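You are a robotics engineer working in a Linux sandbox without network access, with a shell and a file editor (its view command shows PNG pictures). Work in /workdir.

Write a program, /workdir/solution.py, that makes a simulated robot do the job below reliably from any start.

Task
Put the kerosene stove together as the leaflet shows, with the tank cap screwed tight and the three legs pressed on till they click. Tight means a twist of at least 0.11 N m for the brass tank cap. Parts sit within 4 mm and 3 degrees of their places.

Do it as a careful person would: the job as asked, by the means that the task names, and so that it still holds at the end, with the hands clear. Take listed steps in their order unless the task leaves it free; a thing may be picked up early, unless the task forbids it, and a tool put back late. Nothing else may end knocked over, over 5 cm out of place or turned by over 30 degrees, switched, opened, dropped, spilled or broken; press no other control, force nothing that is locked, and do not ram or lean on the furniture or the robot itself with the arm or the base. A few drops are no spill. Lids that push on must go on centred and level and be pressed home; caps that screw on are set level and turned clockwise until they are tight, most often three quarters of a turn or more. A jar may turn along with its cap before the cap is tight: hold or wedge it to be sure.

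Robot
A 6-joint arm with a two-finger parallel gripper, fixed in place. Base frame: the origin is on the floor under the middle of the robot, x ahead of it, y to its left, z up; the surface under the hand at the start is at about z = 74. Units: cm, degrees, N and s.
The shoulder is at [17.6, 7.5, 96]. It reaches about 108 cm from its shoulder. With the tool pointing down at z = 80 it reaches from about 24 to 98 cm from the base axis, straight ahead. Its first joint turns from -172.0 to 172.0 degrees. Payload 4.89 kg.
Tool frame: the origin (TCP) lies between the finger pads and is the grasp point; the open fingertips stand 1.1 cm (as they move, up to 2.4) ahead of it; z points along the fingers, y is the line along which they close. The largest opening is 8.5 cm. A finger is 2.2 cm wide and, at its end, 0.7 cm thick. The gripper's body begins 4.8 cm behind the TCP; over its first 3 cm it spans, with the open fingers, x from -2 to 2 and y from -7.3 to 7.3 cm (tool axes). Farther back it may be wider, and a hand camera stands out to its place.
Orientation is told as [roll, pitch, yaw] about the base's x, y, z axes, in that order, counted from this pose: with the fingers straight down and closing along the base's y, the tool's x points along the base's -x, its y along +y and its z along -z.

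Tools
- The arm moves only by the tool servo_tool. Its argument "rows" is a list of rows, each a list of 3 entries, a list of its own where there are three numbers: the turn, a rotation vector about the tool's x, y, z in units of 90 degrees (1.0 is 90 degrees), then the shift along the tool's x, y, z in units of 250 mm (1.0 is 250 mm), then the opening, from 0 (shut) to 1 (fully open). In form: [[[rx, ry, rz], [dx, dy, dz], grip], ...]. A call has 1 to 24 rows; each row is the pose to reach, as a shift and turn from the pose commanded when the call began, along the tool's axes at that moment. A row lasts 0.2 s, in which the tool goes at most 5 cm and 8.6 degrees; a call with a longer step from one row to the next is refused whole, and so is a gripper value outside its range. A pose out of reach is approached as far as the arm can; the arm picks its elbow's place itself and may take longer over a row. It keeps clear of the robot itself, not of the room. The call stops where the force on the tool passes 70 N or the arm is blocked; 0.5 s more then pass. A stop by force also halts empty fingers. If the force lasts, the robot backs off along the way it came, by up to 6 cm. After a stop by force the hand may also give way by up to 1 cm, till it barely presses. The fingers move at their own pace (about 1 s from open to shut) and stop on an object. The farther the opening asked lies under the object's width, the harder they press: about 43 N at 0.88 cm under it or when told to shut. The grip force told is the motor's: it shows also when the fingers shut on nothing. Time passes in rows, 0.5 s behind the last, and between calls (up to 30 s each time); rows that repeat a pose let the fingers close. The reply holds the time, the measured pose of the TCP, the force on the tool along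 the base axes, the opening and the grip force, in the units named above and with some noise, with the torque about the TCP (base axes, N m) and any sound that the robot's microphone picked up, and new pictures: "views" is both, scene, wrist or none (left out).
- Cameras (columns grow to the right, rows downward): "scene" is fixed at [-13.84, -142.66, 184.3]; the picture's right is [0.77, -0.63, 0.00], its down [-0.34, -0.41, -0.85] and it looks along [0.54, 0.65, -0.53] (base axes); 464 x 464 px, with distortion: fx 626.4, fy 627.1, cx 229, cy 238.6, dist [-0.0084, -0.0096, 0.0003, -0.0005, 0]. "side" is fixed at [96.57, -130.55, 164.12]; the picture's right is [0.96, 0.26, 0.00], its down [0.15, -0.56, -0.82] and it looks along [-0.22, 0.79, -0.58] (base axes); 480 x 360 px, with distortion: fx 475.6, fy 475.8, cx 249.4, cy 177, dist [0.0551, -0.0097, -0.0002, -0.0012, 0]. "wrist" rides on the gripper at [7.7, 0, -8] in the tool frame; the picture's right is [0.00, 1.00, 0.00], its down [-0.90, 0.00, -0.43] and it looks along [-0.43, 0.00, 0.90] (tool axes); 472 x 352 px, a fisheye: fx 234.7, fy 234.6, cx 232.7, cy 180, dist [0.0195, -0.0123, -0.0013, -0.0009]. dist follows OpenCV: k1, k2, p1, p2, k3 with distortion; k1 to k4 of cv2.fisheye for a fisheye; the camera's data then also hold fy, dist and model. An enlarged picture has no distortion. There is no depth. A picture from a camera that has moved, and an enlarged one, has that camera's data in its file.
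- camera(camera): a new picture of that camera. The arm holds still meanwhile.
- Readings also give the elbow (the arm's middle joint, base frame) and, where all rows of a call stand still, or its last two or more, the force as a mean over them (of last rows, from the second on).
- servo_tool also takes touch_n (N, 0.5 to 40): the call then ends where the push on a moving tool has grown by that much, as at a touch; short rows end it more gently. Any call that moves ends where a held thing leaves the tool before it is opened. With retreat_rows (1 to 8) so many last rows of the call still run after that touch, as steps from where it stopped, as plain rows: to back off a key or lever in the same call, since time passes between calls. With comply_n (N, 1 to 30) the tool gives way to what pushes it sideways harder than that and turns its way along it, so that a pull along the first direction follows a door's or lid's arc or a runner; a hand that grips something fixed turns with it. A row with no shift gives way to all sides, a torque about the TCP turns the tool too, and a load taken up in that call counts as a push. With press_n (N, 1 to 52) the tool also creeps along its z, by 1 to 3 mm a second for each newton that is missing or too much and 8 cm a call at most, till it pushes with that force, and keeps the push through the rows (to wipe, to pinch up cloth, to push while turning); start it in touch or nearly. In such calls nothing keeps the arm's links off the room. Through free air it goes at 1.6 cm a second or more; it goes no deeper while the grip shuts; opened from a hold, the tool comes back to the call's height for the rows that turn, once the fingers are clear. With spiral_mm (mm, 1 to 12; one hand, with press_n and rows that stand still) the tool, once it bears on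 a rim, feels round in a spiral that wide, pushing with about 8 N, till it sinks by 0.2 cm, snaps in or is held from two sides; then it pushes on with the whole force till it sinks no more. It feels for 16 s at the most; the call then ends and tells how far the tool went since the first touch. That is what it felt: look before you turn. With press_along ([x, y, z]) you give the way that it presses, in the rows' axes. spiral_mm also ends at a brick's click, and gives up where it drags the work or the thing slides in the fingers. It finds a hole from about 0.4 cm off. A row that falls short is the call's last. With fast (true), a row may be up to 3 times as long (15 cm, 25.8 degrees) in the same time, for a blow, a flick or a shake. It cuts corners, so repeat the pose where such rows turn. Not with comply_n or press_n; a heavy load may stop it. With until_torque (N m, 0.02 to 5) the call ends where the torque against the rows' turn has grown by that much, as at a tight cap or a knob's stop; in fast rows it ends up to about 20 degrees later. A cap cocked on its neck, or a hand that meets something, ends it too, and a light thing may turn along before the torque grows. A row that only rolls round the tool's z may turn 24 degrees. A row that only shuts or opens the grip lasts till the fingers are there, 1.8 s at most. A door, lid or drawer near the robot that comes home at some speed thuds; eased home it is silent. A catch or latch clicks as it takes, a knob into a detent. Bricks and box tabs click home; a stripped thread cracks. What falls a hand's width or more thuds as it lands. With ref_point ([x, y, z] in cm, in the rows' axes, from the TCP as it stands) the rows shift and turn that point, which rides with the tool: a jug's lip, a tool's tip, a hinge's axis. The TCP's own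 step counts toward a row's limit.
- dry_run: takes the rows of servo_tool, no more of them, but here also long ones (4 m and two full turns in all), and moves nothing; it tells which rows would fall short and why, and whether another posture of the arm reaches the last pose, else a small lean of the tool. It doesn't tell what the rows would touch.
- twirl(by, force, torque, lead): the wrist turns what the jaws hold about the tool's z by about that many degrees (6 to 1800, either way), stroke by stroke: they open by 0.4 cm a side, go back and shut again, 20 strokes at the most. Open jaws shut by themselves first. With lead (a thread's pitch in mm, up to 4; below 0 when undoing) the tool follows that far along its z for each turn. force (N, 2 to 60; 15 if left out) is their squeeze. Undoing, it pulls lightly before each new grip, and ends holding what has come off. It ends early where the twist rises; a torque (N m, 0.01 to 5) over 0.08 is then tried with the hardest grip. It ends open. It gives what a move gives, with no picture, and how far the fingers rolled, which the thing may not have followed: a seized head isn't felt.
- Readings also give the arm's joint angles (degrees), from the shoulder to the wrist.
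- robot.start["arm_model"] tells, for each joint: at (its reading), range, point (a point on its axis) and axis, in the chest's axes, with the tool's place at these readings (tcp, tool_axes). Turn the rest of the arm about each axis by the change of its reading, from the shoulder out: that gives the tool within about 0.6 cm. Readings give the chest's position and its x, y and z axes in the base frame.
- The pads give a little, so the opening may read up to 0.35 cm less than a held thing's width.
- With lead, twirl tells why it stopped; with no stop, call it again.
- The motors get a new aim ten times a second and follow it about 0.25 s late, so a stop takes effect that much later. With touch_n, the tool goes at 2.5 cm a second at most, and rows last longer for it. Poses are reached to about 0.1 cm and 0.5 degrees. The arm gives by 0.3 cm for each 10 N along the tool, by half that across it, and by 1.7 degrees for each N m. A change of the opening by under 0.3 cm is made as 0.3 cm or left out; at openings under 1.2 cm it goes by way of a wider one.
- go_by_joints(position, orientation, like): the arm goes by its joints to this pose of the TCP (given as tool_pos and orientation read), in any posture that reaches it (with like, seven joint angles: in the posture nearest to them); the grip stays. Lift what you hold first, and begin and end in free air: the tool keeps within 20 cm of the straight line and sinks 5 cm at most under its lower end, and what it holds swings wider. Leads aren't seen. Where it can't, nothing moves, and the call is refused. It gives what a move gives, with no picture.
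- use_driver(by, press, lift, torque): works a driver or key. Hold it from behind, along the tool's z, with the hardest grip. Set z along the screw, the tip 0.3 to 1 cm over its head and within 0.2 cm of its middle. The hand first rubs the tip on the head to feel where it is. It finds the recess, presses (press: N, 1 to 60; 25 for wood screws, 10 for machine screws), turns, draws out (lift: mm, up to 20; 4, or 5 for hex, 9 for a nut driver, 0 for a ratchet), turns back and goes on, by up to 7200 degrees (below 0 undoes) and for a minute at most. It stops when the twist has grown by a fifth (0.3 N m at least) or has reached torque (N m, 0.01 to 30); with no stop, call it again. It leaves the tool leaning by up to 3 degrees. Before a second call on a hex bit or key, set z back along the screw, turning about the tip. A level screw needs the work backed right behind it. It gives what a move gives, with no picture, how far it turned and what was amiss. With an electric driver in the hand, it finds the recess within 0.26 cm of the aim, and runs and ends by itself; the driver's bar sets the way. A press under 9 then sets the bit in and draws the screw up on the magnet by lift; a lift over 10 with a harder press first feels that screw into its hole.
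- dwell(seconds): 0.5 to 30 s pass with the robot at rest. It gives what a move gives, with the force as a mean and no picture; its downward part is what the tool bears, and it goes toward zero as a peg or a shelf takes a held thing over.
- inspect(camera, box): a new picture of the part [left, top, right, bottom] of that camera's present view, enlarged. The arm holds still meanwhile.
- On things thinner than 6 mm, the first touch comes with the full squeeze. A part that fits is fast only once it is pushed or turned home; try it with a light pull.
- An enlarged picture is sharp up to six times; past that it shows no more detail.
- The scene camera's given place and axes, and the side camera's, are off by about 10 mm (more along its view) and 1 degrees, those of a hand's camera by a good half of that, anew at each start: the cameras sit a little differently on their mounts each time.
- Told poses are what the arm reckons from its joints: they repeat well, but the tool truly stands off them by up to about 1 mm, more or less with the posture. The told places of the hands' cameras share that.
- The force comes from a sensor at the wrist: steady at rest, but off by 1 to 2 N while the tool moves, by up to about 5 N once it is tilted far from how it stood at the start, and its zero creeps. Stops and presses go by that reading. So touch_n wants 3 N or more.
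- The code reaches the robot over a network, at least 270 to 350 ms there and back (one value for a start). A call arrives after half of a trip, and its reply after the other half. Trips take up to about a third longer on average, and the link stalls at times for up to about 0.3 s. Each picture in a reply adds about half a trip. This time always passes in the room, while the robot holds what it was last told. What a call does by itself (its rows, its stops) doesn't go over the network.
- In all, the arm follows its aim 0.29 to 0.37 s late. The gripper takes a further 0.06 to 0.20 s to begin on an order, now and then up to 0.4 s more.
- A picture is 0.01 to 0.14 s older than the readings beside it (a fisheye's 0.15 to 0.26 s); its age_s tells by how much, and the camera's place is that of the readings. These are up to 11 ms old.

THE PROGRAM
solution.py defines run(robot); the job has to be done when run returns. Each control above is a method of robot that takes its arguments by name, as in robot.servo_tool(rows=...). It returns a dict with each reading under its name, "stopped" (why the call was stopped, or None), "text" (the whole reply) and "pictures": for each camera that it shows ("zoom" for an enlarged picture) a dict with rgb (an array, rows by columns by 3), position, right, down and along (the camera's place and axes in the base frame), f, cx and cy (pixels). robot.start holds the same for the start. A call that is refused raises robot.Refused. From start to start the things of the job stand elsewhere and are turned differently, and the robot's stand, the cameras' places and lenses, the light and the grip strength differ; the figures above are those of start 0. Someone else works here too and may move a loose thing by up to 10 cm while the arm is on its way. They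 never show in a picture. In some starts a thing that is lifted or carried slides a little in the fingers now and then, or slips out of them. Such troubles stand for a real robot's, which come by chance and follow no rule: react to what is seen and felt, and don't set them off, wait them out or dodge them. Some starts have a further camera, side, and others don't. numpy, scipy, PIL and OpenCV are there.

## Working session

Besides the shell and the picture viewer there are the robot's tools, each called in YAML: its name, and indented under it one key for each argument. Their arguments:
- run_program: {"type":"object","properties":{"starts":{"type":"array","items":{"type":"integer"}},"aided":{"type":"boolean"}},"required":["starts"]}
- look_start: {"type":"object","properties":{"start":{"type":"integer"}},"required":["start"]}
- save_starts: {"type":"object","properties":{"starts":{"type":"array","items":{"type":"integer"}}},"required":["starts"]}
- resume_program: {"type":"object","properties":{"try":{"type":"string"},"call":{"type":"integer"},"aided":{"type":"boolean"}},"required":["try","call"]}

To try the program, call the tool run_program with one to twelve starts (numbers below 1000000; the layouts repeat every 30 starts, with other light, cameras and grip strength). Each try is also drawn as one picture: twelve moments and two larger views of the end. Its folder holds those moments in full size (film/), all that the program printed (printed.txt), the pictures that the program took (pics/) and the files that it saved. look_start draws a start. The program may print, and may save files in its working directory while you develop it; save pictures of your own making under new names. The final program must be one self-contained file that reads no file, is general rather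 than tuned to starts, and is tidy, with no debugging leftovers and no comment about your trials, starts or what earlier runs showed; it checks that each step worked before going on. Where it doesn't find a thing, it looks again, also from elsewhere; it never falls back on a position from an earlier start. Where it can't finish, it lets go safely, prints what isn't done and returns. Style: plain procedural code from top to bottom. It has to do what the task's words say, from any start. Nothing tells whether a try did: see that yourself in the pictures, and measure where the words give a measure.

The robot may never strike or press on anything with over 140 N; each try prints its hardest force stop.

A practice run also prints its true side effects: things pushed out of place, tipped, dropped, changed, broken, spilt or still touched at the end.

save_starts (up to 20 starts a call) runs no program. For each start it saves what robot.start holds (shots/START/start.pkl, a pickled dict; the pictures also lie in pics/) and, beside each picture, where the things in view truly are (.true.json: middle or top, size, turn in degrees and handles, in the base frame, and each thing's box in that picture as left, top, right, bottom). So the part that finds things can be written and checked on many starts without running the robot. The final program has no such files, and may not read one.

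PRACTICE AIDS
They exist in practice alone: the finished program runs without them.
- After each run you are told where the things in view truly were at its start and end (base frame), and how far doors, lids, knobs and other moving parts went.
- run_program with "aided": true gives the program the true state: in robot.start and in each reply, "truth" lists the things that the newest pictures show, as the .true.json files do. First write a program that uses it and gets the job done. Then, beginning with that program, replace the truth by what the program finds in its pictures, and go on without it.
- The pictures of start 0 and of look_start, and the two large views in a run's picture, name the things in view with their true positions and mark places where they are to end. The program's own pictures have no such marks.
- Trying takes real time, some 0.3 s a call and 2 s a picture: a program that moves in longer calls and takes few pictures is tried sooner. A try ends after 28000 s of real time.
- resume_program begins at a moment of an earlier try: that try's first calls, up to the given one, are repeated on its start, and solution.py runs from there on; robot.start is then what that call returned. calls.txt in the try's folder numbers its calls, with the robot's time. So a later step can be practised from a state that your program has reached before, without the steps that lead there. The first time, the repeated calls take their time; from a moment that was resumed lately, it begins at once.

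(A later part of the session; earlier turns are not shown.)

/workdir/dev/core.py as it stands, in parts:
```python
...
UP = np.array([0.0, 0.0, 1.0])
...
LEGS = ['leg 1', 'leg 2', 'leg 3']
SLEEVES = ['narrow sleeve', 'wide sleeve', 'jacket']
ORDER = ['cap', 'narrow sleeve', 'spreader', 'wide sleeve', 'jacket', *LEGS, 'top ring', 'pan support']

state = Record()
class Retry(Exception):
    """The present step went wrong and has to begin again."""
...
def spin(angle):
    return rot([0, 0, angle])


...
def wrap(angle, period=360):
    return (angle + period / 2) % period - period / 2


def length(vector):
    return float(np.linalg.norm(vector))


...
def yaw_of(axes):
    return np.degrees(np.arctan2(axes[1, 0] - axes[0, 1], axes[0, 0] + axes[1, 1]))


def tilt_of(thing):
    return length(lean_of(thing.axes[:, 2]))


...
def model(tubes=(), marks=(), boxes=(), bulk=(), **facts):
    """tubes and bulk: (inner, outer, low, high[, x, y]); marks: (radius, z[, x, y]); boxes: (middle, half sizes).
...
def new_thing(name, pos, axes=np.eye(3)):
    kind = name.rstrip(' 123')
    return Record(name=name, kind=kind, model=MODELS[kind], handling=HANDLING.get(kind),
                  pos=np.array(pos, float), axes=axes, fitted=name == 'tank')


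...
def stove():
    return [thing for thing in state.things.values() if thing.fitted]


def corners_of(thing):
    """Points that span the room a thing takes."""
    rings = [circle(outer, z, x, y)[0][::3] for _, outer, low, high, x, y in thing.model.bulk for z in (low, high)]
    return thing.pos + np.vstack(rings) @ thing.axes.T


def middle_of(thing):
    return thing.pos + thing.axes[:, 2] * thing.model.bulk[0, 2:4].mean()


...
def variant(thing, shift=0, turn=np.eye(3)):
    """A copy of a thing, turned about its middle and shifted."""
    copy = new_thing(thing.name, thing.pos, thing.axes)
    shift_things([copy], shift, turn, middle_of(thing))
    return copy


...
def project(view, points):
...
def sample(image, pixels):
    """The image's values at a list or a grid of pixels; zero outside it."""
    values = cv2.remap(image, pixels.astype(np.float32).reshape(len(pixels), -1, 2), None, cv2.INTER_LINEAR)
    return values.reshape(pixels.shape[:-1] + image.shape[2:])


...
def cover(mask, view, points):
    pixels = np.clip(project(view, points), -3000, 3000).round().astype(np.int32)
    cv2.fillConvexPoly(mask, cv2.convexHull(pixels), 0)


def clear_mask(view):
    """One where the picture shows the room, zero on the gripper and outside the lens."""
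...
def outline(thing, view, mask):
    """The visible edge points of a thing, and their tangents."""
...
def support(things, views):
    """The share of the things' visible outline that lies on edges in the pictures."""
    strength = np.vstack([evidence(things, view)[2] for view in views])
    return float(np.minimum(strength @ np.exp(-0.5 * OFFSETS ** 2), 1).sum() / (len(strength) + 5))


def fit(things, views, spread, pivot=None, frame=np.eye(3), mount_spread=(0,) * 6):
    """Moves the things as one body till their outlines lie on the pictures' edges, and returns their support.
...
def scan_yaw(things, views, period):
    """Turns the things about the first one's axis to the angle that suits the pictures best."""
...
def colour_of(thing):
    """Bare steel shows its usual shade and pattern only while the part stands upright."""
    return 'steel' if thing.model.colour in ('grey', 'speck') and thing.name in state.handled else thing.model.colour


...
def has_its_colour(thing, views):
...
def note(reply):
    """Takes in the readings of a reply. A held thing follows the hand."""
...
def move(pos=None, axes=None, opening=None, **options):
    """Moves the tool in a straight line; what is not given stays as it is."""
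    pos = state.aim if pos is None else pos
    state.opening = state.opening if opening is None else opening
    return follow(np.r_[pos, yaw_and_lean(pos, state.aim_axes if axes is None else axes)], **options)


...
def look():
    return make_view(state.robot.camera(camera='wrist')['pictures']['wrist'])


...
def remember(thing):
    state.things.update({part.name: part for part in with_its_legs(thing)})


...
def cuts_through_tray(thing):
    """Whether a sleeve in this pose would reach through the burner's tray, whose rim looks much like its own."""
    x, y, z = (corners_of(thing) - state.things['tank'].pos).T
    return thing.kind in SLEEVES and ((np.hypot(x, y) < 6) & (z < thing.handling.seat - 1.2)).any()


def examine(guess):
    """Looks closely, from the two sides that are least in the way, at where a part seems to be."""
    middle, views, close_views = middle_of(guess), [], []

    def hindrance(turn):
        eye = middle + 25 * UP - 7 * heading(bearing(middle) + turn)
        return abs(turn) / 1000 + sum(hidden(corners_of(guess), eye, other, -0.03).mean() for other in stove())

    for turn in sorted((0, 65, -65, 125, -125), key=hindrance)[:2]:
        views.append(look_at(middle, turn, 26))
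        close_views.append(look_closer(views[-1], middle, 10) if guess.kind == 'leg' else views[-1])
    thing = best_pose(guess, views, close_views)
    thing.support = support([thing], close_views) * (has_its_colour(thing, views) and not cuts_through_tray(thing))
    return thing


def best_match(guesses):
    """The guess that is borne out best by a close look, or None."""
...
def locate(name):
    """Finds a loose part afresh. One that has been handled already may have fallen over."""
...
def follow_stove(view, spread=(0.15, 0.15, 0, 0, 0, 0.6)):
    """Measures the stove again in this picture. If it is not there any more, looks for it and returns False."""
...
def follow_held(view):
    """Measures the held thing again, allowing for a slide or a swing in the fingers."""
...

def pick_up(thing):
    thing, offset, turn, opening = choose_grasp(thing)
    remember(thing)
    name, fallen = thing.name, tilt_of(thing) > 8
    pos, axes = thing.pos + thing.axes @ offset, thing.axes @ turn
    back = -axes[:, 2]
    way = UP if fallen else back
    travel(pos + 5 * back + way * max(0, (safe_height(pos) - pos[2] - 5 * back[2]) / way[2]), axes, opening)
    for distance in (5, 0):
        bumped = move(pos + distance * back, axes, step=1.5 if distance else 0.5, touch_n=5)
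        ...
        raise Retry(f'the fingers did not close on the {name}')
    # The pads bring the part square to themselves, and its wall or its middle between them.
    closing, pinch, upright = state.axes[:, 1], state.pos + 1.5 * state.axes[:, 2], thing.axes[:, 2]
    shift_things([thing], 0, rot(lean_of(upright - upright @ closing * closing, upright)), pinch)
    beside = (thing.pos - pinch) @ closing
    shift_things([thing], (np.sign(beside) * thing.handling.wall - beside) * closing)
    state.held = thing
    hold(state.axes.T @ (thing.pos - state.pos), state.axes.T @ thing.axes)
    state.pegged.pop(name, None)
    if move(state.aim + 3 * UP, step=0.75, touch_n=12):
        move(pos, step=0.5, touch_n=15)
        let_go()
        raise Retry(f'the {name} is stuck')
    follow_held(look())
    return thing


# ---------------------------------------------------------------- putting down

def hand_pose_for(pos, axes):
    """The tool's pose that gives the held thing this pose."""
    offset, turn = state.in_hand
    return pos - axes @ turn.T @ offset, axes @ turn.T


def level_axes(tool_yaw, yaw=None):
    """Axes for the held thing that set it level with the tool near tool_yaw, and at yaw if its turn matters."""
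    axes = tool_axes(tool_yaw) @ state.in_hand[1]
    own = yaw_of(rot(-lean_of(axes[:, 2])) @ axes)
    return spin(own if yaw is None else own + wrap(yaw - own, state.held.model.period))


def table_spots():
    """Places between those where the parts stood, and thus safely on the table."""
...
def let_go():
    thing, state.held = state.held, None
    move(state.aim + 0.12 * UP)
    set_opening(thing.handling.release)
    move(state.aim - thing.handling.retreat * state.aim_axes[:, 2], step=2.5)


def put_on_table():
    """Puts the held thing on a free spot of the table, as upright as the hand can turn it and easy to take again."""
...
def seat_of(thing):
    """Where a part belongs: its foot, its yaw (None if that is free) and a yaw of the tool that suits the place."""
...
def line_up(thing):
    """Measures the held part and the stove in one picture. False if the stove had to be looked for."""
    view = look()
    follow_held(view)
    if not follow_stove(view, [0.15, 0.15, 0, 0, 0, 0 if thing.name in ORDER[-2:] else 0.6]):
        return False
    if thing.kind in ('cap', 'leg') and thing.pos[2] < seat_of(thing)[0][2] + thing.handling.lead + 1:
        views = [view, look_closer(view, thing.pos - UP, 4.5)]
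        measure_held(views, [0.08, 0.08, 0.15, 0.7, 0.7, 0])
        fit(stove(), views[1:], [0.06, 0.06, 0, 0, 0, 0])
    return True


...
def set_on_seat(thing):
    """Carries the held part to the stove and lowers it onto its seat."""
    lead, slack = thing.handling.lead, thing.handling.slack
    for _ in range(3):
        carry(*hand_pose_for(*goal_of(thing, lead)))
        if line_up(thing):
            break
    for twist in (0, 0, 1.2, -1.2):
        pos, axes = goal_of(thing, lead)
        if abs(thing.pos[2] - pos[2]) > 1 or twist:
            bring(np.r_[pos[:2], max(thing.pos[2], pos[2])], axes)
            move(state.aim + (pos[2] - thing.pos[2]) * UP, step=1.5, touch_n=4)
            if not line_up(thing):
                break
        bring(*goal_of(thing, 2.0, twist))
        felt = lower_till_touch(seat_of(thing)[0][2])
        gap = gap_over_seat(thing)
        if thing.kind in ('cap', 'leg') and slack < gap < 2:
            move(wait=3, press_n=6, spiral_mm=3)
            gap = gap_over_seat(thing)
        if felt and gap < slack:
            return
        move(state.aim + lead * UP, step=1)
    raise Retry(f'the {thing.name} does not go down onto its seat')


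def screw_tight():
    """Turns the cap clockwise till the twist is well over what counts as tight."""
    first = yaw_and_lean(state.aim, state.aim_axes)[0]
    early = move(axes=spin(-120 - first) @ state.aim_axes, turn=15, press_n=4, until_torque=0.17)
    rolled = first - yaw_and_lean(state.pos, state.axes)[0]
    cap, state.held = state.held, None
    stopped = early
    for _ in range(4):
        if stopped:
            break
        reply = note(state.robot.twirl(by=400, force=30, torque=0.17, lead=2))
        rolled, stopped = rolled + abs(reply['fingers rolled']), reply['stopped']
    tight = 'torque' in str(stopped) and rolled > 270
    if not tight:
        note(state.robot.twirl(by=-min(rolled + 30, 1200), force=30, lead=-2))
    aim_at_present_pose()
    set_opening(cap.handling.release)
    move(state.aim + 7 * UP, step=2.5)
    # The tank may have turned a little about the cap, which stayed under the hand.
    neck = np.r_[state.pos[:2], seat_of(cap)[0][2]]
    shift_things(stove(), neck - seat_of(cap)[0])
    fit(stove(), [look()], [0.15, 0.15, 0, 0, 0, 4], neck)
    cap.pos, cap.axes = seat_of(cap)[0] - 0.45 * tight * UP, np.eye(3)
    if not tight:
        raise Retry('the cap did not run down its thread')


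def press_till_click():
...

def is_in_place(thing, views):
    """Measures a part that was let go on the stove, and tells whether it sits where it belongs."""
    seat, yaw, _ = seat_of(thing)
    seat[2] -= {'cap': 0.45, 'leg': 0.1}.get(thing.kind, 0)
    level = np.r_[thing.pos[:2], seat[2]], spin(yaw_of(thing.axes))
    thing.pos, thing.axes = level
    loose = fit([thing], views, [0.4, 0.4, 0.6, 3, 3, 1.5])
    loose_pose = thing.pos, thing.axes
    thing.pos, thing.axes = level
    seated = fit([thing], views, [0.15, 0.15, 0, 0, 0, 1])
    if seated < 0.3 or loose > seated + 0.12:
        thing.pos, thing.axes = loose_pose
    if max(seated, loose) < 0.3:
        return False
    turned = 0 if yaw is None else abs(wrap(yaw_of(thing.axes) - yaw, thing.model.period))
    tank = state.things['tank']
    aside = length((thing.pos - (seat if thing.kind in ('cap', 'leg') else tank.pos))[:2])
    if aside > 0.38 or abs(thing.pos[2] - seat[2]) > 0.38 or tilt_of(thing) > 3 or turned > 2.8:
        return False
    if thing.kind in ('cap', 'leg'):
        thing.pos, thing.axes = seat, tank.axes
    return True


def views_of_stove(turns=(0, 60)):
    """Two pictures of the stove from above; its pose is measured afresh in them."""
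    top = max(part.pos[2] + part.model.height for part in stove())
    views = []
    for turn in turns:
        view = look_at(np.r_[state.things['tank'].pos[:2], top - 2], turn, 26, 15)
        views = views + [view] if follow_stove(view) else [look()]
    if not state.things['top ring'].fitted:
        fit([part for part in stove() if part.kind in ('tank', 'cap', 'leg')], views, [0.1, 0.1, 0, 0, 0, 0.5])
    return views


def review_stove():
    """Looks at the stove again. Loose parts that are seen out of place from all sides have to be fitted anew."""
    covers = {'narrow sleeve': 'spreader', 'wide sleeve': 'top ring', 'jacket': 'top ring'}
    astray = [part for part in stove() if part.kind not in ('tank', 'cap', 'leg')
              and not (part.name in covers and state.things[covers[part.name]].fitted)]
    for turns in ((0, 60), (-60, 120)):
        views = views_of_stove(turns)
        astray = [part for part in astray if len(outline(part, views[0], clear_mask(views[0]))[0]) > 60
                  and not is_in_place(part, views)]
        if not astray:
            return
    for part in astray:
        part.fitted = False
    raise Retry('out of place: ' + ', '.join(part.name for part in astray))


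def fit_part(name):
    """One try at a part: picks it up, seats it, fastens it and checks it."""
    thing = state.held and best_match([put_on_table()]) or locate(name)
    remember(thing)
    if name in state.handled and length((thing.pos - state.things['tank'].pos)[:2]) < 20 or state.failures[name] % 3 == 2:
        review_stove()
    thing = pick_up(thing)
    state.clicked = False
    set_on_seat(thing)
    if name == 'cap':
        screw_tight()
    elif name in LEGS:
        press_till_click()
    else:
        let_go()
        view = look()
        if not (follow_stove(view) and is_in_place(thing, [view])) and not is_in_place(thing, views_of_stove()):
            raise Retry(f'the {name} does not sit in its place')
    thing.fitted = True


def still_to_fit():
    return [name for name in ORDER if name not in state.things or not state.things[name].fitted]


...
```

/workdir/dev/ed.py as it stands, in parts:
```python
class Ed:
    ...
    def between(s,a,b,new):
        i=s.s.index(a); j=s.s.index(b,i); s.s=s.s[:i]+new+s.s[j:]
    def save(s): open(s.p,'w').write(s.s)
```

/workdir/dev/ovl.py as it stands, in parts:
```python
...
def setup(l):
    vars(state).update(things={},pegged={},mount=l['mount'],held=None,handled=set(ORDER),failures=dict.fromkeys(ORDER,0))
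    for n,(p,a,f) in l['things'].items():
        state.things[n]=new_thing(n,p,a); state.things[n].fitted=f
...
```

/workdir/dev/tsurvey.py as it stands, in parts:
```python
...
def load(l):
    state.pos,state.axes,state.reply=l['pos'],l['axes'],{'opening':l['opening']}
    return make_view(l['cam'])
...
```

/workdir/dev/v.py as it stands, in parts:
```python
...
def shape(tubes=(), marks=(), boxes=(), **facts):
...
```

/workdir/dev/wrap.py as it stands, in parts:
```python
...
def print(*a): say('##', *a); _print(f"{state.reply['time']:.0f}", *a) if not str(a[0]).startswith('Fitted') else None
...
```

```bash
cd /workdir/dev && cat ovl.py; cat ed.py; cat inject.py; cat sh.py
```

```text
import sys,pickle,numpy as np,cv2
sys.argv,args=sys.argv[:1],sys.argv[1:]
src=open('/workdir/dev/tsurvey.py').read().split("if __name__")[0]; exec(src)
def setup(l):
    vars(state).update(things={},pegged={},mount=l['mount'],held=None,handled=set(ORDER),failures=dict.fromkeys(ORDER,0))
    for n,(p,a,f) in l['things'].items():
        state.things[n]=new_thing(n,p,a); state.things[n].fitted=f
def draw(l,things,centre=None,half=60,size=440,dots=True):
    v=load(l); im=l['cam']['rgb']
    c=project(v,np.array(centre)) if centre is not None else np.array(im.shape[1::-1])/2
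    if centre is None: half=im.shape[1]/2
    k=size/2/half
    M=np.array([[k,0,size/2-k*c[0]],[0,k,size/2-k*c[1]]])
    o=cv2.warpAffine(im,M,(size,size),flags=cv2.INTER_CUBIC)
    for t in things if dots else []:
        for p in project(v,outline(t,v,clear_mask(v))[0]) if len(outline(t,v,clear_mask(v))[0]) else []:
            cv2.circle(o,tuple(np.round(M@[*p,1]).astype(int)),1,(255,0,255),-1)
    return o
def grid(ims,cols,path='/workdir/dev/t.png'):
    ims=list(ims)
    while len(ims)%cols: ims.append(ims[0]*0)
    cv2.imwrite(path,np.vstack([np.hstack(ims[i:i+cols]) for i in range(0,len(ims),cols)])[...,::-1])
class Ed:
    def __init__(s,p='/workdir/dev/core.py'): s.p=p; s.s=open(p).read()
    def __call__(s,a,b):
        assert s.s.count(a)==1,(s.s.count(a),a)
        s.s=s.s.replace(a,b)
    def between(s,a,b,new):
        i=s.s.index(a); j=s.s.index(b,i); s.s=s.s[:i]+new+s.s[j:]
    def save(s): open(s.p,'w').write(s.s)

# ======== DROP INJECTION
RNG = np.random.default_rng()
PLAN = {n: RNG.uniform(0.1, 1.0) for n in PICK()}
_follow2 = follow
def follow(stations, **k):
    if sys._getframe(1).f_code.co_name == 'carry': say('  carry', *[np.round(x, 0) for x in stations[::5, :3]])
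    if sys._getframe(1).f_code.co_name == 'carry' and sys._getframe(2).f_code.co_name == 'set_on_seat' and state.held.name in PLAN:
        thing = state.held; f = PLAN.pop(thing.name); robot = state.robot; w = state.reply['opening']
        class Slip:
            def servo_tool(self, rows, **o):
                n = max(3, int(f * len(rows))); rows = rows[:n]
                for r in rows[-3:]: r[2] = min(1, (w + (2.0 if thing.kind == 'leg' else 0.8)) / FULL_OPENING)
                r = dict(robot.servo_tool(rows=rows + rows[-1:] * 2, **o)); r['stopped'] = 'the held thing left the tool (injected)'
                return r
        state.robot = Slip()
        try: _follow2(stations, **k)
        finally:
            state.robot = robot; aim_at_present_pose()
            print(f'INJECT {thing.name} f={f:.2f} height {thing.pos[2] - TABLE:.1f} from tank {length((thing.pos - state.things["tank"].pos)[:2]):.1f}')
    return _follow2(stations, **k)
import pickle,sys
sys.path.insert(0,'/workdir/dev')
from sheet import sheet
ims=[];names=[]
for r in sys.argv[1].split(','):
    L=pickle.load(open(f'/workdir/runs/{r}/log.pkl','rb'))
    for i in eval(sys.argv[2]): ims.append(L[i]['cam']['rgb']); names.append(f"{r[-2:]} {i} {L[i]['tag']}")
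print([(i,l['tag']) for i,l in enumerate(L)] if len(sys.argv)>5 else '')
sheet(ims,'/workdir/dev/t.png',int(sys.argv[3]),int(sys.argv[4]),names)
```

```bash
cd /workdir/dev && cat tsurvey.py | head -30; cd ../runs; sed -n 122,147p 045_start6/trace.txt | cut -c1-220; grep -n -E "##" 045_start11/trace.txt | tail -14; sed -n '/INJECT top ring/,$p' 045_start11/trace.txt | cut -c1-200 | head -60; grep -h twirl 04[1-4]*/trace.txt | head -20
```

```text
import sys,glob,pickle,numpy as np
exec(open('/workdir/dev/core.py').read()); np.set_printoptions(suppress=True,precision=2,legacy='1.25')
NAME={'stove tank':'tank','brass tank cap':'cap','narrow flame sleeve':'narrow sleeve','flame spreader':'spreader','wide flame sleeve':'wide sleeve','heat jacket':'jacket','peg board':'board','stove leg':'leg','stove top ring':'top ring','pan support':'pan support'}
def load(l):
    state.pos,state.axes,state.reply=l['pos'],l['axes'],{'opening':l['opening']}
    return make_view(l['cam'])
if __name__=='__main__':
  _fit=fit; ALL=[]
  def fit(things,views,spread,*a,**k):
    s=_fit(things,views,spread,*a,**k)
    if spread[5]==3: ALL.append((things[0].name,round(s,2),things[0].pos[:2].round(0)))
    return s
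  _cs=colour_share; SH={}
  def colour_share(p,v,c,n):
    r=_cs(p,v,c,n)
    if c=='table': SH.setdefault(n[0].name,[]).append(round(float(r),2))
    return r
  for r in sys.argv[1:]:
    L=pickle.load(open(r+'/log.pkl','rb')); l=L[11]
    vars(state).update(things={},pegged=dict(zip(LEGS,PEGS)),mount=l['mount'],held=None)
    p,a,_=l['things']['tank']; state.things['tank']=new_thing('tank',p,a)
    views=[load(x) for x in L[:6]]; truth={NAME.get(t['name']):t for x in L[:6] for t in (x['truth'] or [])}
    out=[]; ALL.clear(); SH.clear()
    for name in ['top ring', 'jacket', 'board', 'pan support', 'narrow sleeve', 'wide sleeve', 'cap', 'spreader']:
        t=search(name,views)
        if t: remember(t)
        e=length(t.pos[:2]-truth[name]['centre'][:2]) if t and name in truth else -1
        out.append(f"{name[:4]} {t and round(t.support,2)}"+(f' ERR {e:.1f}' if not 0<=e<0.5 else '')+f" {[a[1] for a in ALL if a[0]==name and (not t or length(a[2]-t.pos[:2])>2)] or ''}")
    print(r[-11:],' '.join(out)); print('      ',{k[:4]:v for k,v in SH.items() if min(v)<0.85})
 260.8 ## Again: the cap did not run down its thread.
 273.4 likely_poses ['cap', '', '', ''] -> [(array([53.07, -7.04, 80.95]), 5), (array([59.71, -4.91, 82.2 ]), 114)]
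 283.0 examine ['cap'] -> ('cap', array([53.18, -6.93, 80.55]), 12, 0.68, 'err [ 0.12  0.03 -0.02] true tilt 0')
 283.0 best_match [''] -> ('cap', array([53.18, -6.93, 80.55]), 12, 0.68, 'err [ 0.12  0.03 -0.02] true tilt 0')
 287.5   fit follow_stove tank+0 v[37] s=0.13 pos=[66.41 -4.89 74.  ] d=[0.43 0.01 0.  ] tilt=0.0 yaw=-1.7 err [3.31 0.01 0.  ] true tilt 0 
 287.5   fit follow_stove tank+0 v[37] s=0.14 pos=[66.95 -5.27 74.  ] d=[ 0.54 -0.38  0.  ] tilt=0.0 yaw=-0.5 err [ 3.85 -0.37  0.  ] true tilt 0 
 290.7   fit follow_stove tank+0 v[38] s=0.66 pos=[63.08 -4.87 74.  ] d=[-0.02  0.05  0.  ] tilt=0.0 yaw=-0.5 err [-0.02  0.03  0.  ] true tilt 0 
 290.7   fit follow_stove tank+0 v[38] s=0.79 pos=[63.07 -4.86 74.  ] d=[-0.01  0.01  0.  ] tilt=0.0 yaw=1.9 err [-0.03  0.04  0.  ] true tilt 0 
 297.3   fit follow_stove tank+0 v[40] s=0.83 pos=[63.07 -4.87 74.  ] d=[ 0. -0.  0.] tilt=0.0 yaw=1.9 err [-0.03  0.03  0.  ] true tilt 0 
 297.3   fit views_of_stove tank+0 v[39, 40] s=0.82 pos=[63.07 -4.87 74.  ] d=[-0.  0.  0.] tilt=0.0 yaw=1.9 err [-0.03  0.03  0.  ] true tilt 0 
 297.3 review_stove [] -> None
 297.3 choose_grasp ['cap'] -> (array([0. , 0. , 2.6]), array([ -0.9 ,   3.01, -12.  ,   0.  ]), 5.0, 12)
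 305.3   fit confirm cap+0 v[41] s=0.58 pos=[52.97 -6.97 80.55] d=[-0.21 -0.03  0.  ] tilt=12.4 yaw=-89.3 err [-0.08 -0.   -0.02] true tilt 0 
 308.8   fit confirm cap+0 v[42] s=0.47 pos=[53.02 -6.97 80.55] d=[ 0.05 -0.    0.  ] tilt=12.4 yaw=-89.2 err [-0.03 -0.01 -0.02] true tilt 0 
 311.5   move set_opening p=[52.44, -7.13, 83.15] o=[3.3, -12.2, -1.2] F=[-0.4, -1.0, 0.4] w=2.92  None
 313.7   fit measure_held cap+0 v[43] s=0.39 pos=[53.56 -6.99 82.9 ] d=[ 0.55  0.02 -0.62] tilt=11.4 yaw=-89.2 err [ 0.51 -0.02 -0.67] true tilt 8 
 313.7   fit measure_held cap+0 v[43] s=0.56 pos=[53.22 -7.   83.12] d=[ 0.21  0.01 -0.4 ] tilt=0.5 yaw=-88.9 err [ 0.32  0.   -0.43] true tilt 8 
 313.7 ## Again: the cap does not sit square in the fingers.
 322.1   move carry p=[62.65, 40.96, 83.83] o=[-1.7, -13.9, 24.7] F=[2.1, 3.4, 4.1] w=2.85  stopped in row 6: the force on the tool passed its limit at 
 322.1   carry [52. -7. 90.] [53.  0. 90.] [53.  7. 88.] [53. 15. 91.] [54. 22. 91.] [54. 29. 88.] [58. 35. 87.] [62. 41. 80.] [66. 47. 79.]
 322.1   move carry p=[62.65, 40.96, 83.83] o=[-1.7, -13.9, 24.7] F=[2.1, 3.4, 4.1] w=2.85  stopped in row 6: the force on the tool passed its limit at 
 324.1 ## Again: the arm was stopped on its way.
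 326.8   carry [63. 41. 87.] [63. 41. 86.] [64. 42. 84.] [64. 43. 82.] [64. 44. 81.] [65. 44. 79.] [65. 45. 79.] [66. 46. 79.] [66. 47. 79.]
 327.9   move lower_till_touch p=[66.62, 46.21, 83.32] o=[-5.2, -13.6, 27.4] F=[-3.1, 0.1, 1.5] w=2.85  stopped in row 1: the force on the tool passed its limit at 
 332.4   move set_opening p=[66.67, 46.19, 83.46] o=[-5.5, -13.7, 27.5] F=[0.1, -0.6, -0.6] w=5.03  None
 334.0 put_on_table [] -> cap
440: 941.4 ## Fitted the leg 3.
462: 972.1 ## Again: the top ring left the fingers.
476:1018.4 ## Again: the top ring left the fingers.
502:1076.8 ## INJECT top ring over seat 3.4
504:1078.5 ## Again: the top ring left the fingers.
524:1120.8 ## Again: the top ring is no longer where it was seen.
544:1161.8 ## Again: the top ring is no longer where it was seen.
564:1201.7 ## Again: the top ring is no longer where it was seen.
584:1244.1 ## Again: the top ring is no longer where it was seen.
607:1293.0 ## Again: the top ring does not sit square in the fingers.
610:1299.5 ## Again: the arm was stopped on its way.
613:1303.7 ## Again: the arm was stopped on its way.
614:1303.7 ## Stopped: the top ring could not be fitted. Not done: top ring, pan support
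617:1307.3 ## The hand could not be taken clear: the arm was stopped on its way.
1076.8 ## INJECT top ring over seat 3.4
1078.5   move line_up p=[67.01, -3.78, 98.6] o=[-0.8, 0.0, 25.8] F=[0.5, 1.0, -0.2] w=0.99  None
1078.5 ## Again: the top ring left the fingers.
1090.0 likely_poses ['top ring', '', '', ''] -> [(array([ 70.47, -11.19,  92.29]), 6), (array([82.39, -2.98, 85.2 ]), 48), (array([82.75, -9.5 , 84.18]), 58)]
1099.6 examine ['top ring'] -> ('top ring', array([ 69.98, -10.07,  92.13]), 0, 0.78, 'err [-0.02  0.03 -0.12] true tilt 0')
1099.6 best_match [''] -> ('top ring', array([ 69.98, -10.07,  92.13]), 0, 0.78, 'err [-0.02  0.03 -0.12] true tilt 0')
1105.2   fit follow_stove tank+8 v[192] s=0.78 pos=[ 69.84 -10.08  74.  ] d=[-0.03 -0.    0.  ] tilt=0.0 yaw=-0.9 err [-0.06  0.02  0.  ] true tilt 0 
1108.7   fit follow_stove tank+8 v[193] s=0.79 pos=[ 69.87 -10.1   74.  ] d=[ 0.03 -0.03  0.  ] tilt=0.0 yaw=-0.8 err [-0.03 -0.    0.  ] true tilt 0 
1108.7   fit views_of_stove tank+4 v[192, 193] s=0.38 pos=[ 69.9  -10.13  74.  ] d=[ 0.03 -0.03  0.  ] tilt=0.0 yaw=-1.2 err [-0.   -0.03  0.  ] true tilt 0 
1108.7   fit is_in_place jacket+0 v[192, 193] s=0.65 pos=[70.33 -9.99 83.45] d=[0.35 0.12 0.05] tilt=2.6 yaw=-134.6 err [0.12 0.05 0.04] true tilt 0 
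1108.7   fit is_in_place jacket+0 v[192, 193] s=0.65 pos=[ 69.98 -10.09  83.4 ] d=[-0.    0.02  0.  ] tilt=0.0 yaw=-134.6 err [-0.02  0.01  0.  ] true tilt 0 
1108.7 is_in_place ['jacket', ''] -> True
1108.7   fit is_in_place wide sleeve+0 v[192, 193] s=0.92 pos=[ 69.85 -10.16  83.47] d=[-0.04  0.06  0.07] tilt=0.5 yaw=164.3 err [-0.14  0.01  0.07] true tilt 0 
1108.7   fit is_in_place wide sleeve+0 v[192, 193] s=0.92 pos=[ 69.87 -10.22  83.4 ] d=[-0.02  0.01  0.  ] tilt=0.0 yaw=164.3 err [-0.13 -0.02 -0.  ] true tilt 0 
1108.7 is_in_place ['wide sleeve', ''] -> True
1108.7   fit is_in_place spreader+0 v[192, 193] s=0.84 pos=[ 69.82 -10.12  89.34] d=[-0.04 -0.02 -0.06] tilt=3.0 yaw=-123.8 err [-0.05  0.03 -0.06] true tilt 0 
1108.7   fit is_in_place spreader+0 v[192, 193] s=0.85 pos=[ 69.84 -10.1   89.4 ] d=[-0.02  0.01  0.  ] tilt=0.0 yaw=-123.7 err [-0.06  0.   -0.  ] true tilt 0 
1108.7 is_in_place ['spreader', ''] -> True
1108.7 review_stove [] -> None
1108.7 choose_grasp ['top ring'] -> (array([-3.18,  6.14,  3.08]), array([-25.88, -13.12, -26.91,   0.  ]), 1.4, 0)
1115.5   fit confirm top ring+0 v[194] s=0.65 pos=[ 69.98 -10.07  92.13] d=[0.01 0.   0.  ] tilt=0.1 yaw=119.7 err [-0.02  0.03 -0.12] true tilt 0 
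1119.1   move pick_up p=[65.97, -15.7, 95.86] o=[-0.2, -30.2, -25.3] F=[-0.9, -0.2, 1.6] w=1.36  stopped in row 11: the force on the tool changed by as much 
1120.8 ## Again: the top ring is no longer where it was seen.
1131.5 likely_poses ['top ring', '', '', ''] -> [(array([ 71.12, -10.76,  92.53]), 7), (array([ 83.9 , -18.22,  84.54]), 44), (array([84.77, -5.04, 85.12]), 43)]
1140.9 examine ['top ring'] -> ('top ring', array([ 69.95, -10.07,  92.14]), 0, 0.78, 'err [-0.05  0.03 -0.11] true tilt 0')
1140.9 best_match [''] -> ('top ring', array([ 69.95, -10.07,  92.14]), 0, 0.78, 'err [-0.05  0.03 -0.11] true tilt 0')
1146.5   fit follow_stove tank+8 v[200] s=0.79 pos=[ 69.89 -10.13  74.  ] d=[-0. -0.  0.] tilt=0.0 yaw=-1.2 err [-0.01 -0.03  0.  ] true tilt 0 
1150.0   fit follow_stove tank+8 v[201] s=0.78 pos=[ 69.91 -10.13  74.  ] d=[0.01 0.   0.  ] tilt=0.0 yaw=-1.4 err [ 0.01 -0.03  0.  ] true tilt 0 
1150.0   fit views_of_stove tank+4 v[200, 201] s=0.39 pos=[ 69.93 -10.1   74.  ] d=[0.03 0.02 0.  ] tilt=0.0 yaw=-1.3 err [ 0.03 -0.    0.  ] true tilt 0 
1150.0   fit is_in_place jacket+0 v[200, 201] s=0.70 pos=[ 70.07 -10.3   83.53] d=[ 0.08 -0.21  0.13] tilt=1.3 yaw=-134.8 err [-0.   -0.03  0.13] true tilt 0 
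1150.0   fit is_in_place jacket+0 v[200, 201] s=0.68 pos=[ 69.96 -10.16  83.4 ] d=[-0.03 -0.06  0.  ] tilt=0.0 yaw=-134.8 err [-0.04  0.04  0.  ] true tilt 0 
1150.0 is_in_place ['jacket', ''] -> True
1150.0   fit is_in_place wide sleeve+0 v[200, 201] s=0.93 pos=[ 69.86 -10.2   83.47] d=[-0.01  0.02  0.07] tilt=0.1 yaw=164.1 err [-0.13 -0.    0.07] true tilt 0 
1150.0   fit is_in_place wide sleeve+0 v[200, 201] s=0.93 pos=[ 69.88 -10.2   83.4 ] d=[-0.    0.02  0.  ] tilt=0.0 yaw=164.1 err [-0.12 -0.   -0.  ] true tilt 0 
1150.0 is_in_place ['wide sleeve', ''] -> True
1150.0   fit is_in_place spreader+0 v[200, 201] s=0.85 pos=[ 69.84 -10.11  89.35] d=[-0.01 -0.01 -0.05] tilt=3.2 yaw=-123.7 err [-0.04  0.05 -0.05] true tilt 0 
1150.0   fit is_in_place spreader+0 v[200, 201] s=0.86 pos=[ 69.85 -10.08  89.4 ] d=[0.   0.02 0.  ] tilt=0.0 yaw=-123.7 err [-0.05  0.02 -0.  ] true tilt 0 
1150.0 is_in_place ['spreader', ''] -> True
1150.0 review_stove [] -> None
1150.0 choose_grasp ['top ring'] -> (array([-4.68,  5.09,  3.08]), array([-26.29,  13.34,  26.75,  -0.  ]), 1.4, 0)
1156.5   fit confirm top ring+0 v[202] s=0.81 pos=[ 69.95 -10.08  92.14] d=[ 0.01 -0.01  0.  ] tilt=0.2 yaw=118.6 err [-0.05  0.02 -0.11] true tilt 0 
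1160.1   move pick_up p=[68.07, -16.77, 95.82] o=[0.3, 30.0, -26.1] F=[2.0, 0.9, -0.8] w=1.39  stopped in row 11: the force on the tool changed by as much 
1161.8 ## Again: the top ring is no longer where it was seen.
1172.5 likely_poses ['top ring', '', '', ''] -> [(array([ 70.27, -11.23,  92.39]), 5), (array([84.55, -5.54, 85.55]), 43), (array([ 83.31, -19.65,  84.52]), 44)]
1182.1 examine ['top ring'] -> ('top ring', array([ 69.96, -10.06,  92.15]), 0, 0.77, 'err [-0.04  0.04 -0.1 ] true tilt 0')
1182.1 best_match [''] -> ('top ring', array([ 69.96, -10.06,  92.15]), 0, 0.77, 'err [-0.04  0.04 -0.1 ] true tilt 0')
1187.7   fit follow_stove tank+8 v[208] s=0.78 pos=[ 69.92 -10.12  74.  ] d=[-0.01 -0.02  0.  ] tilt=0.0 yaw=-1.2 err [ 0.02 -0.02  0.  ] true tilt 0 
1191.4   fit follow_stove tank+8 v[209] s=0.77 pos=[ 69.93 -10.12  74.  ] d=[0.01 0.   0.  ] tilt=0.0 yaw=-1.4 err [ 0.03 -0.02  0.  ] true tilt 0 
1191.4   fit views_of_stove tank+4 v[208, 209] s=0.37 pos=[ 69.91 -10.1   74.  ] d=[-0.02  0.02  0.  ] tilt=0.0 yaw=-1.4 err [0.01 0.   0.  ] true tilt 0 
1191.4   fit is_in_place jacket+0 v[208, 209] s=0.74 pos=[ 69.76 -10.53  83.59] d=[-0.19 -0.37  0.19] tilt=2.3 yaw=-134.9 err [-0.08 -0.14  0.19] true tilt 0 
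1191.4   fit is_in_place jacket+0 v[208, 209] s=0.71 pos=[ 69.86 -10.21  83.4 ] d=[-0.09 -0.04  0.  ] tilt=0.0 yaw=-134.9 err [-0.04 -0.01  0.  ] true tilt 0 
1191.4 is_in_place ['jacket', ''] -> True
1191.4   fit is_in_place wide sleeve+0 v[208, 209] s=0.93 pos=[ 69.9  -10.19  83.49] d=[0.02 0.02 0.09] tilt=0.1 yaw=164.0 err [-0.1   0.    0.09] true tilt 0 
1191.4   fit is_in_place wide sleeve+0 v[208, 209] s=0.91 pos=[ 69.9 -10.2  83.4] d=[0.02 0.01 0.  ] tilt=0.0 yaw=164.0 err [-0.1 -0.  -0. ] true tilt 0 
1191.4 is_in_place ['wide sleeve', ''] -> True
1191.4   fit is_in_place spreader+0 v[208, 209] s=0.85 pos=[ 69.86 -10.09  89.41] d=[0.01 0.   0.01] tilt=1.4 yaw=-123.8 err [-0.02  0.03  0.01] true tilt 0 
1191.4   fit is_in_place spreader+0 v[208, 209] s=0.87 pos=[ 69.87 -10.08  89.4 ] d=[0.02 0.01 0.  ] tilt=0.0 yaw=-123.8 err [-0.03  0.02 -0.  ] true tilt 0 
1191.4 is_in_place ['spreader', ''] -> True
1191.4 review_stove [] -> None
1191.4 choose_grasp ['top ring'] -> (array([-4.68, -5.09,  3.08]), array([ 23.65, -11.91,  27.28,   0.  ]), 1.4, 0)
 132.2   twirl 400 400.0 None None
 162.7   twirl 400 201.0 the twist at the wrist rose to the torque asked for None
 124.5   twirl 400 400.0 None None
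 154.8   twirl 400 151.0 the twist at the wrist rose to the torque asked for None
 131.5   twirl 400 400.0 None None
 162.2   twirl 400 191.0 the twist at the wrist rose to the torque asked for None
 120.9   twirl 400 400.0 None None
 151.1   twirl 400 181.0 the twist at the wrist rose to the torque asked for None
 131.2   twirl 400 400.0 None None
 161.2   twirl 400 192.0 the twist at the wrist rose to the torque asked for None
 140.1   twirl 400 400.0 None None
 170.5   twirl 400 134.0 the twist at the wrist rose to the torque asked for None
 108.0   twirl 400 400.0 None None
 138.7   twirl 400 196.0 the twist at the wrist rose to the torque asked for None
 122.3   twirl 400 400.0 None None
 152.3   twirl 400 151.0 the twist at the wrist rose to the torque asked for None
 112.9   twirl 400 400.0 None None
 143.0   twirl 400 191.0 the twist at the wrist rose to the torque asked for None
 130.4   twirl 400 400.0 None None
 160.8   twirl 400 186.0 the twist at the wrist rose to the torque asked for None
```

```bash
cd /workdir/dev && sed -n 596,617p ../runs/045_start11/trace.txt | cut -c1-200; cat > tlift.py <<'E'
exec(open('/workdir/dev/ovl.py').read())
import glob
for r in sorted(glob.glob('/workdir/runs/04[1-5]_start*')):
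    L=pickle.load(open(r+'/log.pkl','rb'))
    for i,l in enumerate(L):
        if 'pick_up' in l['tag'] and l['held'] and 'tank' in l['things']:
            setup(l); h=state.things[l['held']]
            d=length((h.pos-state.things['tank'].pos)[:2])
            if d<20:
                v=load(l); s0=support(stove(),[v])
                parts=[(p.name[:6],round(support([p],[v]),2),len(outline(p,v,clear_mask(v))[0])) for p in stove()]
                print(r[-11:],i,l['held'],round(d,1),round(h.pos[2]-74,1),round(s0,2),round(fit(stove(),[v],[0.15,0.15,0,0,0,0.6]),2),parts)
E
python3 tlift.py
```

```text
1274.2 is_in_place ['wide sleeve', ''] -> True
1274.2   fit is_in_place spreader+0 v[224, 225] s=0.85 pos=[ 69.87 -10.09  89.33] d=[ 0.05  0.02 -0.07] tilt=3.0 yaw=-123.7 err [-0.09  0.   -0.08] true tilt 0 
1274.2   fit is_in_place spreader+0 v[224, 225] s=0.86 pos=[ 69.84 -10.1   89.4 ] d=[0.02 0.02 0.  ] tilt=0.0 yaw=-123.7 err [-0.06  0.   -0.  ] true tilt 0 
1274.2 is_in_place ['spreader', ''] -> True
1274.2 review_stove [] -> None
1274.2 choose_grasp ['top ring'] -> (array([-4.68,  5.09,  3.08]), array([-26.27,  13.4 ,  26.87,  -0.  ]), 1.4, 0)
1280.8   fit confirm top ring+0 v[226] s=0.81 pos=[ 69.95 -10.08  92.14] d=[-0.02  0.    0.  ] tilt=0.1 yaw=118.8 err [-0.05  0.02 -0.11] true tilt 0 
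1284.3   fit confirm top ring+0 v[227] s=0.79 pos=[ 69.99 -10.04  92.14] d=[0.04 0.04 0.  ] tilt=0.1 yaw=118.6 err [-0.01  0.05 -0.11] true tilt 0 
1290.9   move set_opening p=[67.8, -16.59, 95.25] o=[0.4, 30.4, -25.9] F=[3.0, 2.3, -0.8] w=0.64  None
1293.0   fit measure_held top ring+0 v[228] s=0.72 pos=[ 70.11 -10.23  94.51] d=[ 0.16 -0.18 -0.47] tilt=4.3 yaw=117.4 err [-0.06  0.03 -0.04] true tilt 5 
1293.0   fit measure_held top ring+0 v[228] s=0.72 pos=[ 70.11 -10.23  94.51] d=[ 0.15 -0.18 -0.47] tilt=4.4 yaw=117.4 err [-0.07  0.03 -0.04] true tilt 5 
1293.0 ## Again: the top ring does not sit square in the fingers.
1298.0   carry [ 68. -17. 100.] [ 69. -11. 100.] [ 71.  -6. 100.] [ 72.  -1. 100.] [ 74.   4. 100.] [75.  9. 90.] [74. 15. 81.] [73. 20. 80.] [71. 25. 80.]
1298.0   move carry p=[74.82, 7.18, 96.29] o=[0.4, 30.5, -24.2] F=[-0.8, -3.9, 2.5] w=0.64  stopped in row 15: the force on the tool passed its limit at
1299.5 ## Again: the arm was stopped on its way.
1302.2   carry [ 75.   7. 100.] [74.  9. 97.] [74. 12. 92.] [74. 14. 87.] [73. 16. 83.] [73. 18. 80.] [72. 21. 80.] [72. 23. 80.] [71. 25. 80.]
1302.2   move carry p=[74.4, 10.67, 94.54] o=[0.8, 30.4, -25.0] F=[0.5, -5.0, 1.3] w=0.75  stopped in row 6: the force on the tool passed its limit at 
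1303.7 ## Again: the arm was stopped on its way.
1303.7 ## Stopped: the top ring could not be fitted. Not done: top ring, pan support
1305.8   carry [74. 11. 98.] [74. 12. 95.] [74. 14. 92.] [73. 16. 88.] [73. 18. 84.] [72. 20. 80.] [72. 22. 80.] [72. 23. 80.] [71. 25. 80.]
1305.8   move carry p=[74.01, 13.36, 94.41] o=[1.7, 29.4, -24.1] F=[-1.5, -4.0, 2.7] w=0.75  stopped in row 6: the force on the tool passed its limit at 
1307.3 ## The hand could not be taken clear: the arm was stopped on its way.
042_start27 34 narrow sleeve 19.9 3.0 0.39 0.57 [('tank', 0.39, 45), ('cap', 0.0, 0)]
/042_start4 42 spreader 17.1 5.0 0.45 0.53 [('tank', 0.47, 346), ('narrow', 0.3, 6), ('cap', 0.29, 49)]
043_start14 132 leg 3 18.8 3.9 0.42 0.47 [('tank', 0.39, 106), ('jacket', 0.0, 0), ('leg 1', 0.0, 0), ('leg 2', 0.37, 41), ('narrow', 0.0, 0), ('wide s', 0.0, 0), ('cap', 0.45, 18), ('spread', 0.0, 0)]
043_start26 74 leg 2 16.8 2.9 0.63 0.66 [('tank', 0.64, 134), ('jacket', 0.57, 18), ('leg 1', 0.0, 0), ('narrow', 0.0, 0), ('wide s', 0.0, 0), ('cap', 0.38, 21), ('spread', 0.0, 0)]
043_start26 94 leg 3 18.1 3.0 0.57 0.59 [('tank', 0.57, 77), ('jacket', 0.0, 0), ('leg 1', 0.0, 0), ('leg 2', 0.14, 11), ('narrow', 0.0, 0), ('wide s', 0.0, 0), ('cap', 0.6, 35), ('spread', 0.0, 0)]
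043_start26 122 pan support 4.1 22.7 0.71 0.71 [('tank', 0.09, 12), ('top ri', 0.63, 329), ('jacket', 0.56, 196), ('leg 1', 0.14, 1), ('leg 2', 0.0, 0), ('leg 3', 0.16, 5), ('narrow', 0.0, 0), ('wide s', 0.84, 183), ('cap', 0.0, 0), ('spread', 0.84, 230)]
/043_start4 151 leg 3 19.9 3.0 0.57 0.61 [('tank', 0.48, 83), ('jacket', 0.0, 0), ('leg 1', 0.0, 0), ('leg 2', 0.64, 57), ('narrow', 0.0, 0), ('wide s', 0.0, 0), ('cap', 0.0, 0), ('spread', 0.0, 0)]
/043_start9 76 leg 1 13.5 3.0 0.57 0.68 [('tank', 0.64, 98), ('jacket', 0.29, 34), ('narrow', 0.0, 0), ('wide s', 0.0, 0), ('cap', 0.0, 0), ('spread', 0.0, 0)]
044_start10 50 spreader 10.5 10.4 0.6 0.62 [('tank', 0.6, 162), ('narrow', 0.0, 0), ('cap', 0.0, 0)]
044_start13 50 spreader 17.4 3.0 0.51 0.55 [('tank', 0.47, 37), ('narrow', 0.0, 0), ('cap', 0.46, 14)]
044_start18 49 spreader 16.7 3.0 0.19 0.6 [('tank', 0.19, 15), ('narrow', 0.0, 0), ('cap', 0.0, 0)]
044_start21 59 spreader 17.5 3.1 0.21 0.53 [('tank', 0.21, 17), ('narrow', 0.0, 0), ('cap', 0.0, 0)]
/044_start7 40 narrow sleeve 17.8 6.5 0.45 0.46 [('tank', 0.44, 395), ('cap', 0.51, 49)]
045_start11 25 cap 10.1 9.7 0.55 0.56 [('tank', 0.55, 436)]
045_start11 46 narrow sleeve 0.1 12.4 0.68 0.68 [('tank', 0.7, 320), ('cap', 0.48, 49)]
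045_start11 64 spreader 0.1 18.4 0.68 0.68 [('tank', 0.72, 324), ('narrow', 0.56, 95), ('cap', 0.52, 49)]
045_start11 82 wide sleeve 0.1 12.4 0.71 0.8 [('tank', 0.74, 168), ('narrow', 0.0, 0), ('cap', 0.5, 49), ('spread', 0.71, 203)]
045_start11 101 jacket 0.2 12.3 0.67 0.74 [('tank', 0.67, 133), ('narrow', 0.14, 2), ('wide s', 0.67, 167), ('cap', 0.54, 49), ('spread', 0.65, 213)]
045_start11 130 leg 1 10.7 9.9 0.65 0.67 [('tank', 0.65, 40), ('jacket', 0.0, 0), ('narrow', 0.0, 0), ('wide s', 0.0, 0), ('cap', 0.0, 0), ('spread', 0.0, 0)]
045_start11 228 top ring 0.1 21.0 0.55 0.56 [('tank', 0.12, 33), ('jacket', 0.21, 176), ('leg 1', 0.0, 0), ('leg 2', 0.06, 25), ('leg 3', 0.0, 0), ('narrow', 0.39, 5), ('wide s', 0.75, 181), ('cap', 0.0, 0), ('spread', 0.75, 222)]
045_start12 25 cap 10.5 9.9 0.56 0.58 [('tank', 0.56, 369)]
045_start12 45 narrow sleeve 0.1 12.4 0.62 0.68 [('tank', 0.64, 320), ('cap', 0.43, 49)]
/045_start6 25 cap 10.3 9.7 0.56 0.58 [('tank', 0.56, 419)]
/045_start6 43 cap 10.3 9.5 0.18 0.21 [('tank', 0.18, 392)]
/045_start8 25 cap 10.5 9.7 0.56 0.57 [('tank', 0.56, 390)]
/045_start8 55 narrow sleeve 0.1 12.3 0.69 0.69 [('tank', 0.71, 318), ('cap', 0.47, 49)]
```

```bash
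cd /workdir/dev && cat > e1.py <<'E'
from ed import Ed
e=Ed()
e('''def examine(guess):''','''def is_print(thing, view):
    """Whether what looks like bare steel is seen against the leaflet, whose drawings have much the same shades."""
    mask = np.ones(view.image.shape[:2], np.uint8)
    if 'leaflet' in state.things and colour_of(thing) == 'steel':
        cover(mask, view, corners_of(state.things['leaflet']))
    return not sample(mask, project(view, middle_of(thing)[None]))[0]


def examine(guess):''')
e('''    thing.support = support([thing], close_views) * (has_its_colour(thing, views) and not cuts_through_tray(thing))
''','''    is_real = has_its_colour(thing, views) and not cuts_through_tray(thing) and not is_print(thing, views[0])
    thing.support = support([thing], close_views) * is_real
''')
e('''def pick_up(thing):
    thing, offset''','''def take_hold(thing):
    """Closes the fingers on a thing, which is looked at again on the way in."""
    thing, offset''')
e.between('''    state.pegged.pop(name, None)
''','''# ---------------------------------------------------------------- putting down''','''    state.pegged.pop(name, None)


def distance_to_stove(thing):
    return length((thing.pos - state.things['tank'].pos)[:2])


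def stove_has_stayed(view):
    """Whether each part of the stove that shows well in this picture is still where it was."""
    return all(fit([variant(part)], [view], [0.15, 0.15, 0, 0, 0, 0.6]) > 0.33 for part in stove()
               if len(outline(part, view, clear_mask(view))[0]) > 100)


def lift(thing):
    """Raises the held thing a little, and makes sure that it comes free and alone."""
    start, state.clicked = state.aim, False
    stopped, view = move(start + 3 * UP, step=0.75, touch_n=12), look()
    if stopped or distance_to_stove(thing) < 13 and not stove_has_stayed(view):
        move(start, step=0.5, touch_n=15)
        let_go()
        raise Retry(f'the {thing.name} is stuck')
    follow_held(view)


''')
e('''        note(state.robot.twirl(by=-min(rolled + 30, 1200), force=30, lead=-2))
''','''        note(state.robot.twirl(by=-1000, force=30, lead=-2))
''')
e.between('''def is_in_place(thing, views):''','''def views_of_stove''','''def is_in_place(thing, views):
    """Measures a part that lies loose on the stove, and tells whether it sits on its seat."""
    seat, yaw, _ = seat_of(thing)
    level = np.r_[thing.pos[:2], seat[2]], spin(yaw_of(thing.axes))
    thing.pos, thing.axes = level
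    loose = fit([thing], views, [0.4, 0.4, 0.6, 3, 3, 1.5])
    loose_pose = thing.pos, thing.axes
    thing.pos, thing.axes = level
    seated = fit([thing], views, [0.15, 0.15, 0, 0, 0, 1])
    if seated < 0.3 or loose > seated + 0.12:
        thing.pos, thing.axes = loose_pose
    turned = 0 if yaw is None else abs(wrap(yaw_of(thing.axes) - yaw, thing.model.period))
    aside = length((thing.pos - seat)[:2]) if thing.name in FASTENED else distance_to_stove(thing)
    return max(seated, loose) > 0.3 and max(aside, abs(thing.pos[2] - seat[2])) < 0.38 and max(tilt_of(thing), turned) < 2.9


''')
e("""ORDER = ['cap',""","""FASTENED = ['cap', *LEGS]
ORDER = ['cap',""")
e("""    if thing.kind in ('cap', 'leg') and thing.pos[2] <""","""    if thing.name in FASTENED and thing.pos[2] <""")
e("""        if thing.kind in ('cap', 'leg') and slack""","""        if thing.name in FASTENED and slack""")
e("""if part.kind in ('tank', 'cap', 'leg')], views""","""if part.name in ('tank', *FASTENED)], views""")
e("""if part.kind not in ('tank', 'cap', 'leg')
""","""if part.name not in ('tank', *FASTENED)
""")
e.between('''def fit_part(name):''','''def still_to_fit''','''def has_dropped_onto_seat(thing):
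    """Whether a part that was last seen over its seat now sits there."""
    if state.held or length((thing.pos - seat_of(thing)[0])[:2]) > 6:
        return False
    views = views_of_stove()
    trial = new_thing(thing.name, seat_of(thing)[0], spin(yaw_of(thing.axes)))
    if trial.model.period:
        scan_yaw([trial], views, trial.model.period)
    if not (is_in_place(trial, views) and support([trial], views) > 0.45 and has_its_colour(trial, views)):
        return False
    remember(trial)
    return True


def fetch(name):
    """Takes a part from wherever it is and sets it on its seat."""
    thing = state.held and best_match([put_on_table()]) or locate(name)
    remember(thing)
    if name in state.handled and distance_to_stove(thing) < 20 or state.failures[name] % 3 == 2:
        review_stove()
    take_hold(thing)
    lift(state.held)
    set_on_seat(state.held)


def fit_part(name):
    """One try at a part: seats it, fastens it and checks it."""
    if not has_dropped_onto_seat(state.things[name]):
        fetch(name)
    elif name in FASTENED:
        take_hold(state.things[name])
    thing = state.things[name]
    if name == 'cap':
        screw_tight()
    elif name in LEGS:
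        press_till_click()
    elif state.held:
        let_go()
        view = look()
        if not (follow_stove(view) and is_in_place(thing, [view])) and not is_in_place(thing, views_of_stove()):
            raise Retry(f'the {name} does not sit in its place')
    thing.fitted = True


''')
e.save()
E
python3 e1.py && awk 'length>122{print FILENAME": "FNR": "length}' core.py
cat > tlift.py <<'E'
exec(open('/workdir/dev/ovl.py').read())
import glob
for r in sorted(glob.glob('/workdir/runs/0[34]?_start*')):
    try: L=pickle.load(open(r+'/log.pkl','rb'))
    except Exception: continue
    for i,l in enumerate(L):
        if 'pick_up' in l['tag'] and l['held'] and 'tank' in l['things']:
            setup(l); h=state.things[l['held']]
            d=length((h.pos-state.things['tank'].pos)[:2])
            if d<14:
                v=load(l)
                parts=[(p.name[:6],round(fit([variant(p)],[v],[0.15,0.15,0,0,0,0.6]),2)) for p in stove() if len(outline(p,v,clear_mask(v))[0])>100]
                print(r[-11:],i,l['held'],round(d,1),round(h.pos[2]-74,1),stove_has_stayed(v),parts)
E
python3 tlift.py
```

```text
core.py: 1475: 124
030_start18 107 top ring 11.8 13.4 True []
043_start26 122 pan support 4.1 22.7 True [('top ri', 0.63), ('jacket', 0.56), ('wide s', 0.85), ('spread', 0.84)]
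/043_start9 76 leg 1 13.5 3.0 True []
044_start10 50 spreader 10.5 10.4 True [('tank', 0.62)]
045_start11 25 cap 10.1 9.7 True [('tank', 0.56)]
045_start11 46 narrow sleeve 0.1 12.4 True [('tank', 0.71)]
045_start11 64 spreader 0.1 18.4 True [('tank', 0.72)]
045_start11 82 wide sleeve 0.1 12.4 True [('tank', 0.79), ('spread', 0.84)]
045_start11 101 jacket 0.2 12.3 True [('tank', 0.76), ('wide s', 0.73), ('spread', 0.83)]
045_start11 130 leg 1 10.7 9.9 True []
045_start11 228 top ring 0.1 21.0 False [('jacket', 0.2), ('wide s', 0.79), ('spread', 0.88)]
045_start12 25 cap 10.5 9.9 True [('tank', 0.58)]
045_start12 45 narrow sleeve 0.1 12.4 True [('tank', 0.71)]
/045_start6 25 cap 10.3 9.7 True [('tank', 0.58)]
/045_start6 43 cap 10.3 9.5 False [('tank', 0.21)]
/045_start8 25 cap 10.5 9.7 True [('tank', 0.57)]
/045_start8 55 narrow sleeve 0.1 12.3 True [('tank', 0.73)]
```

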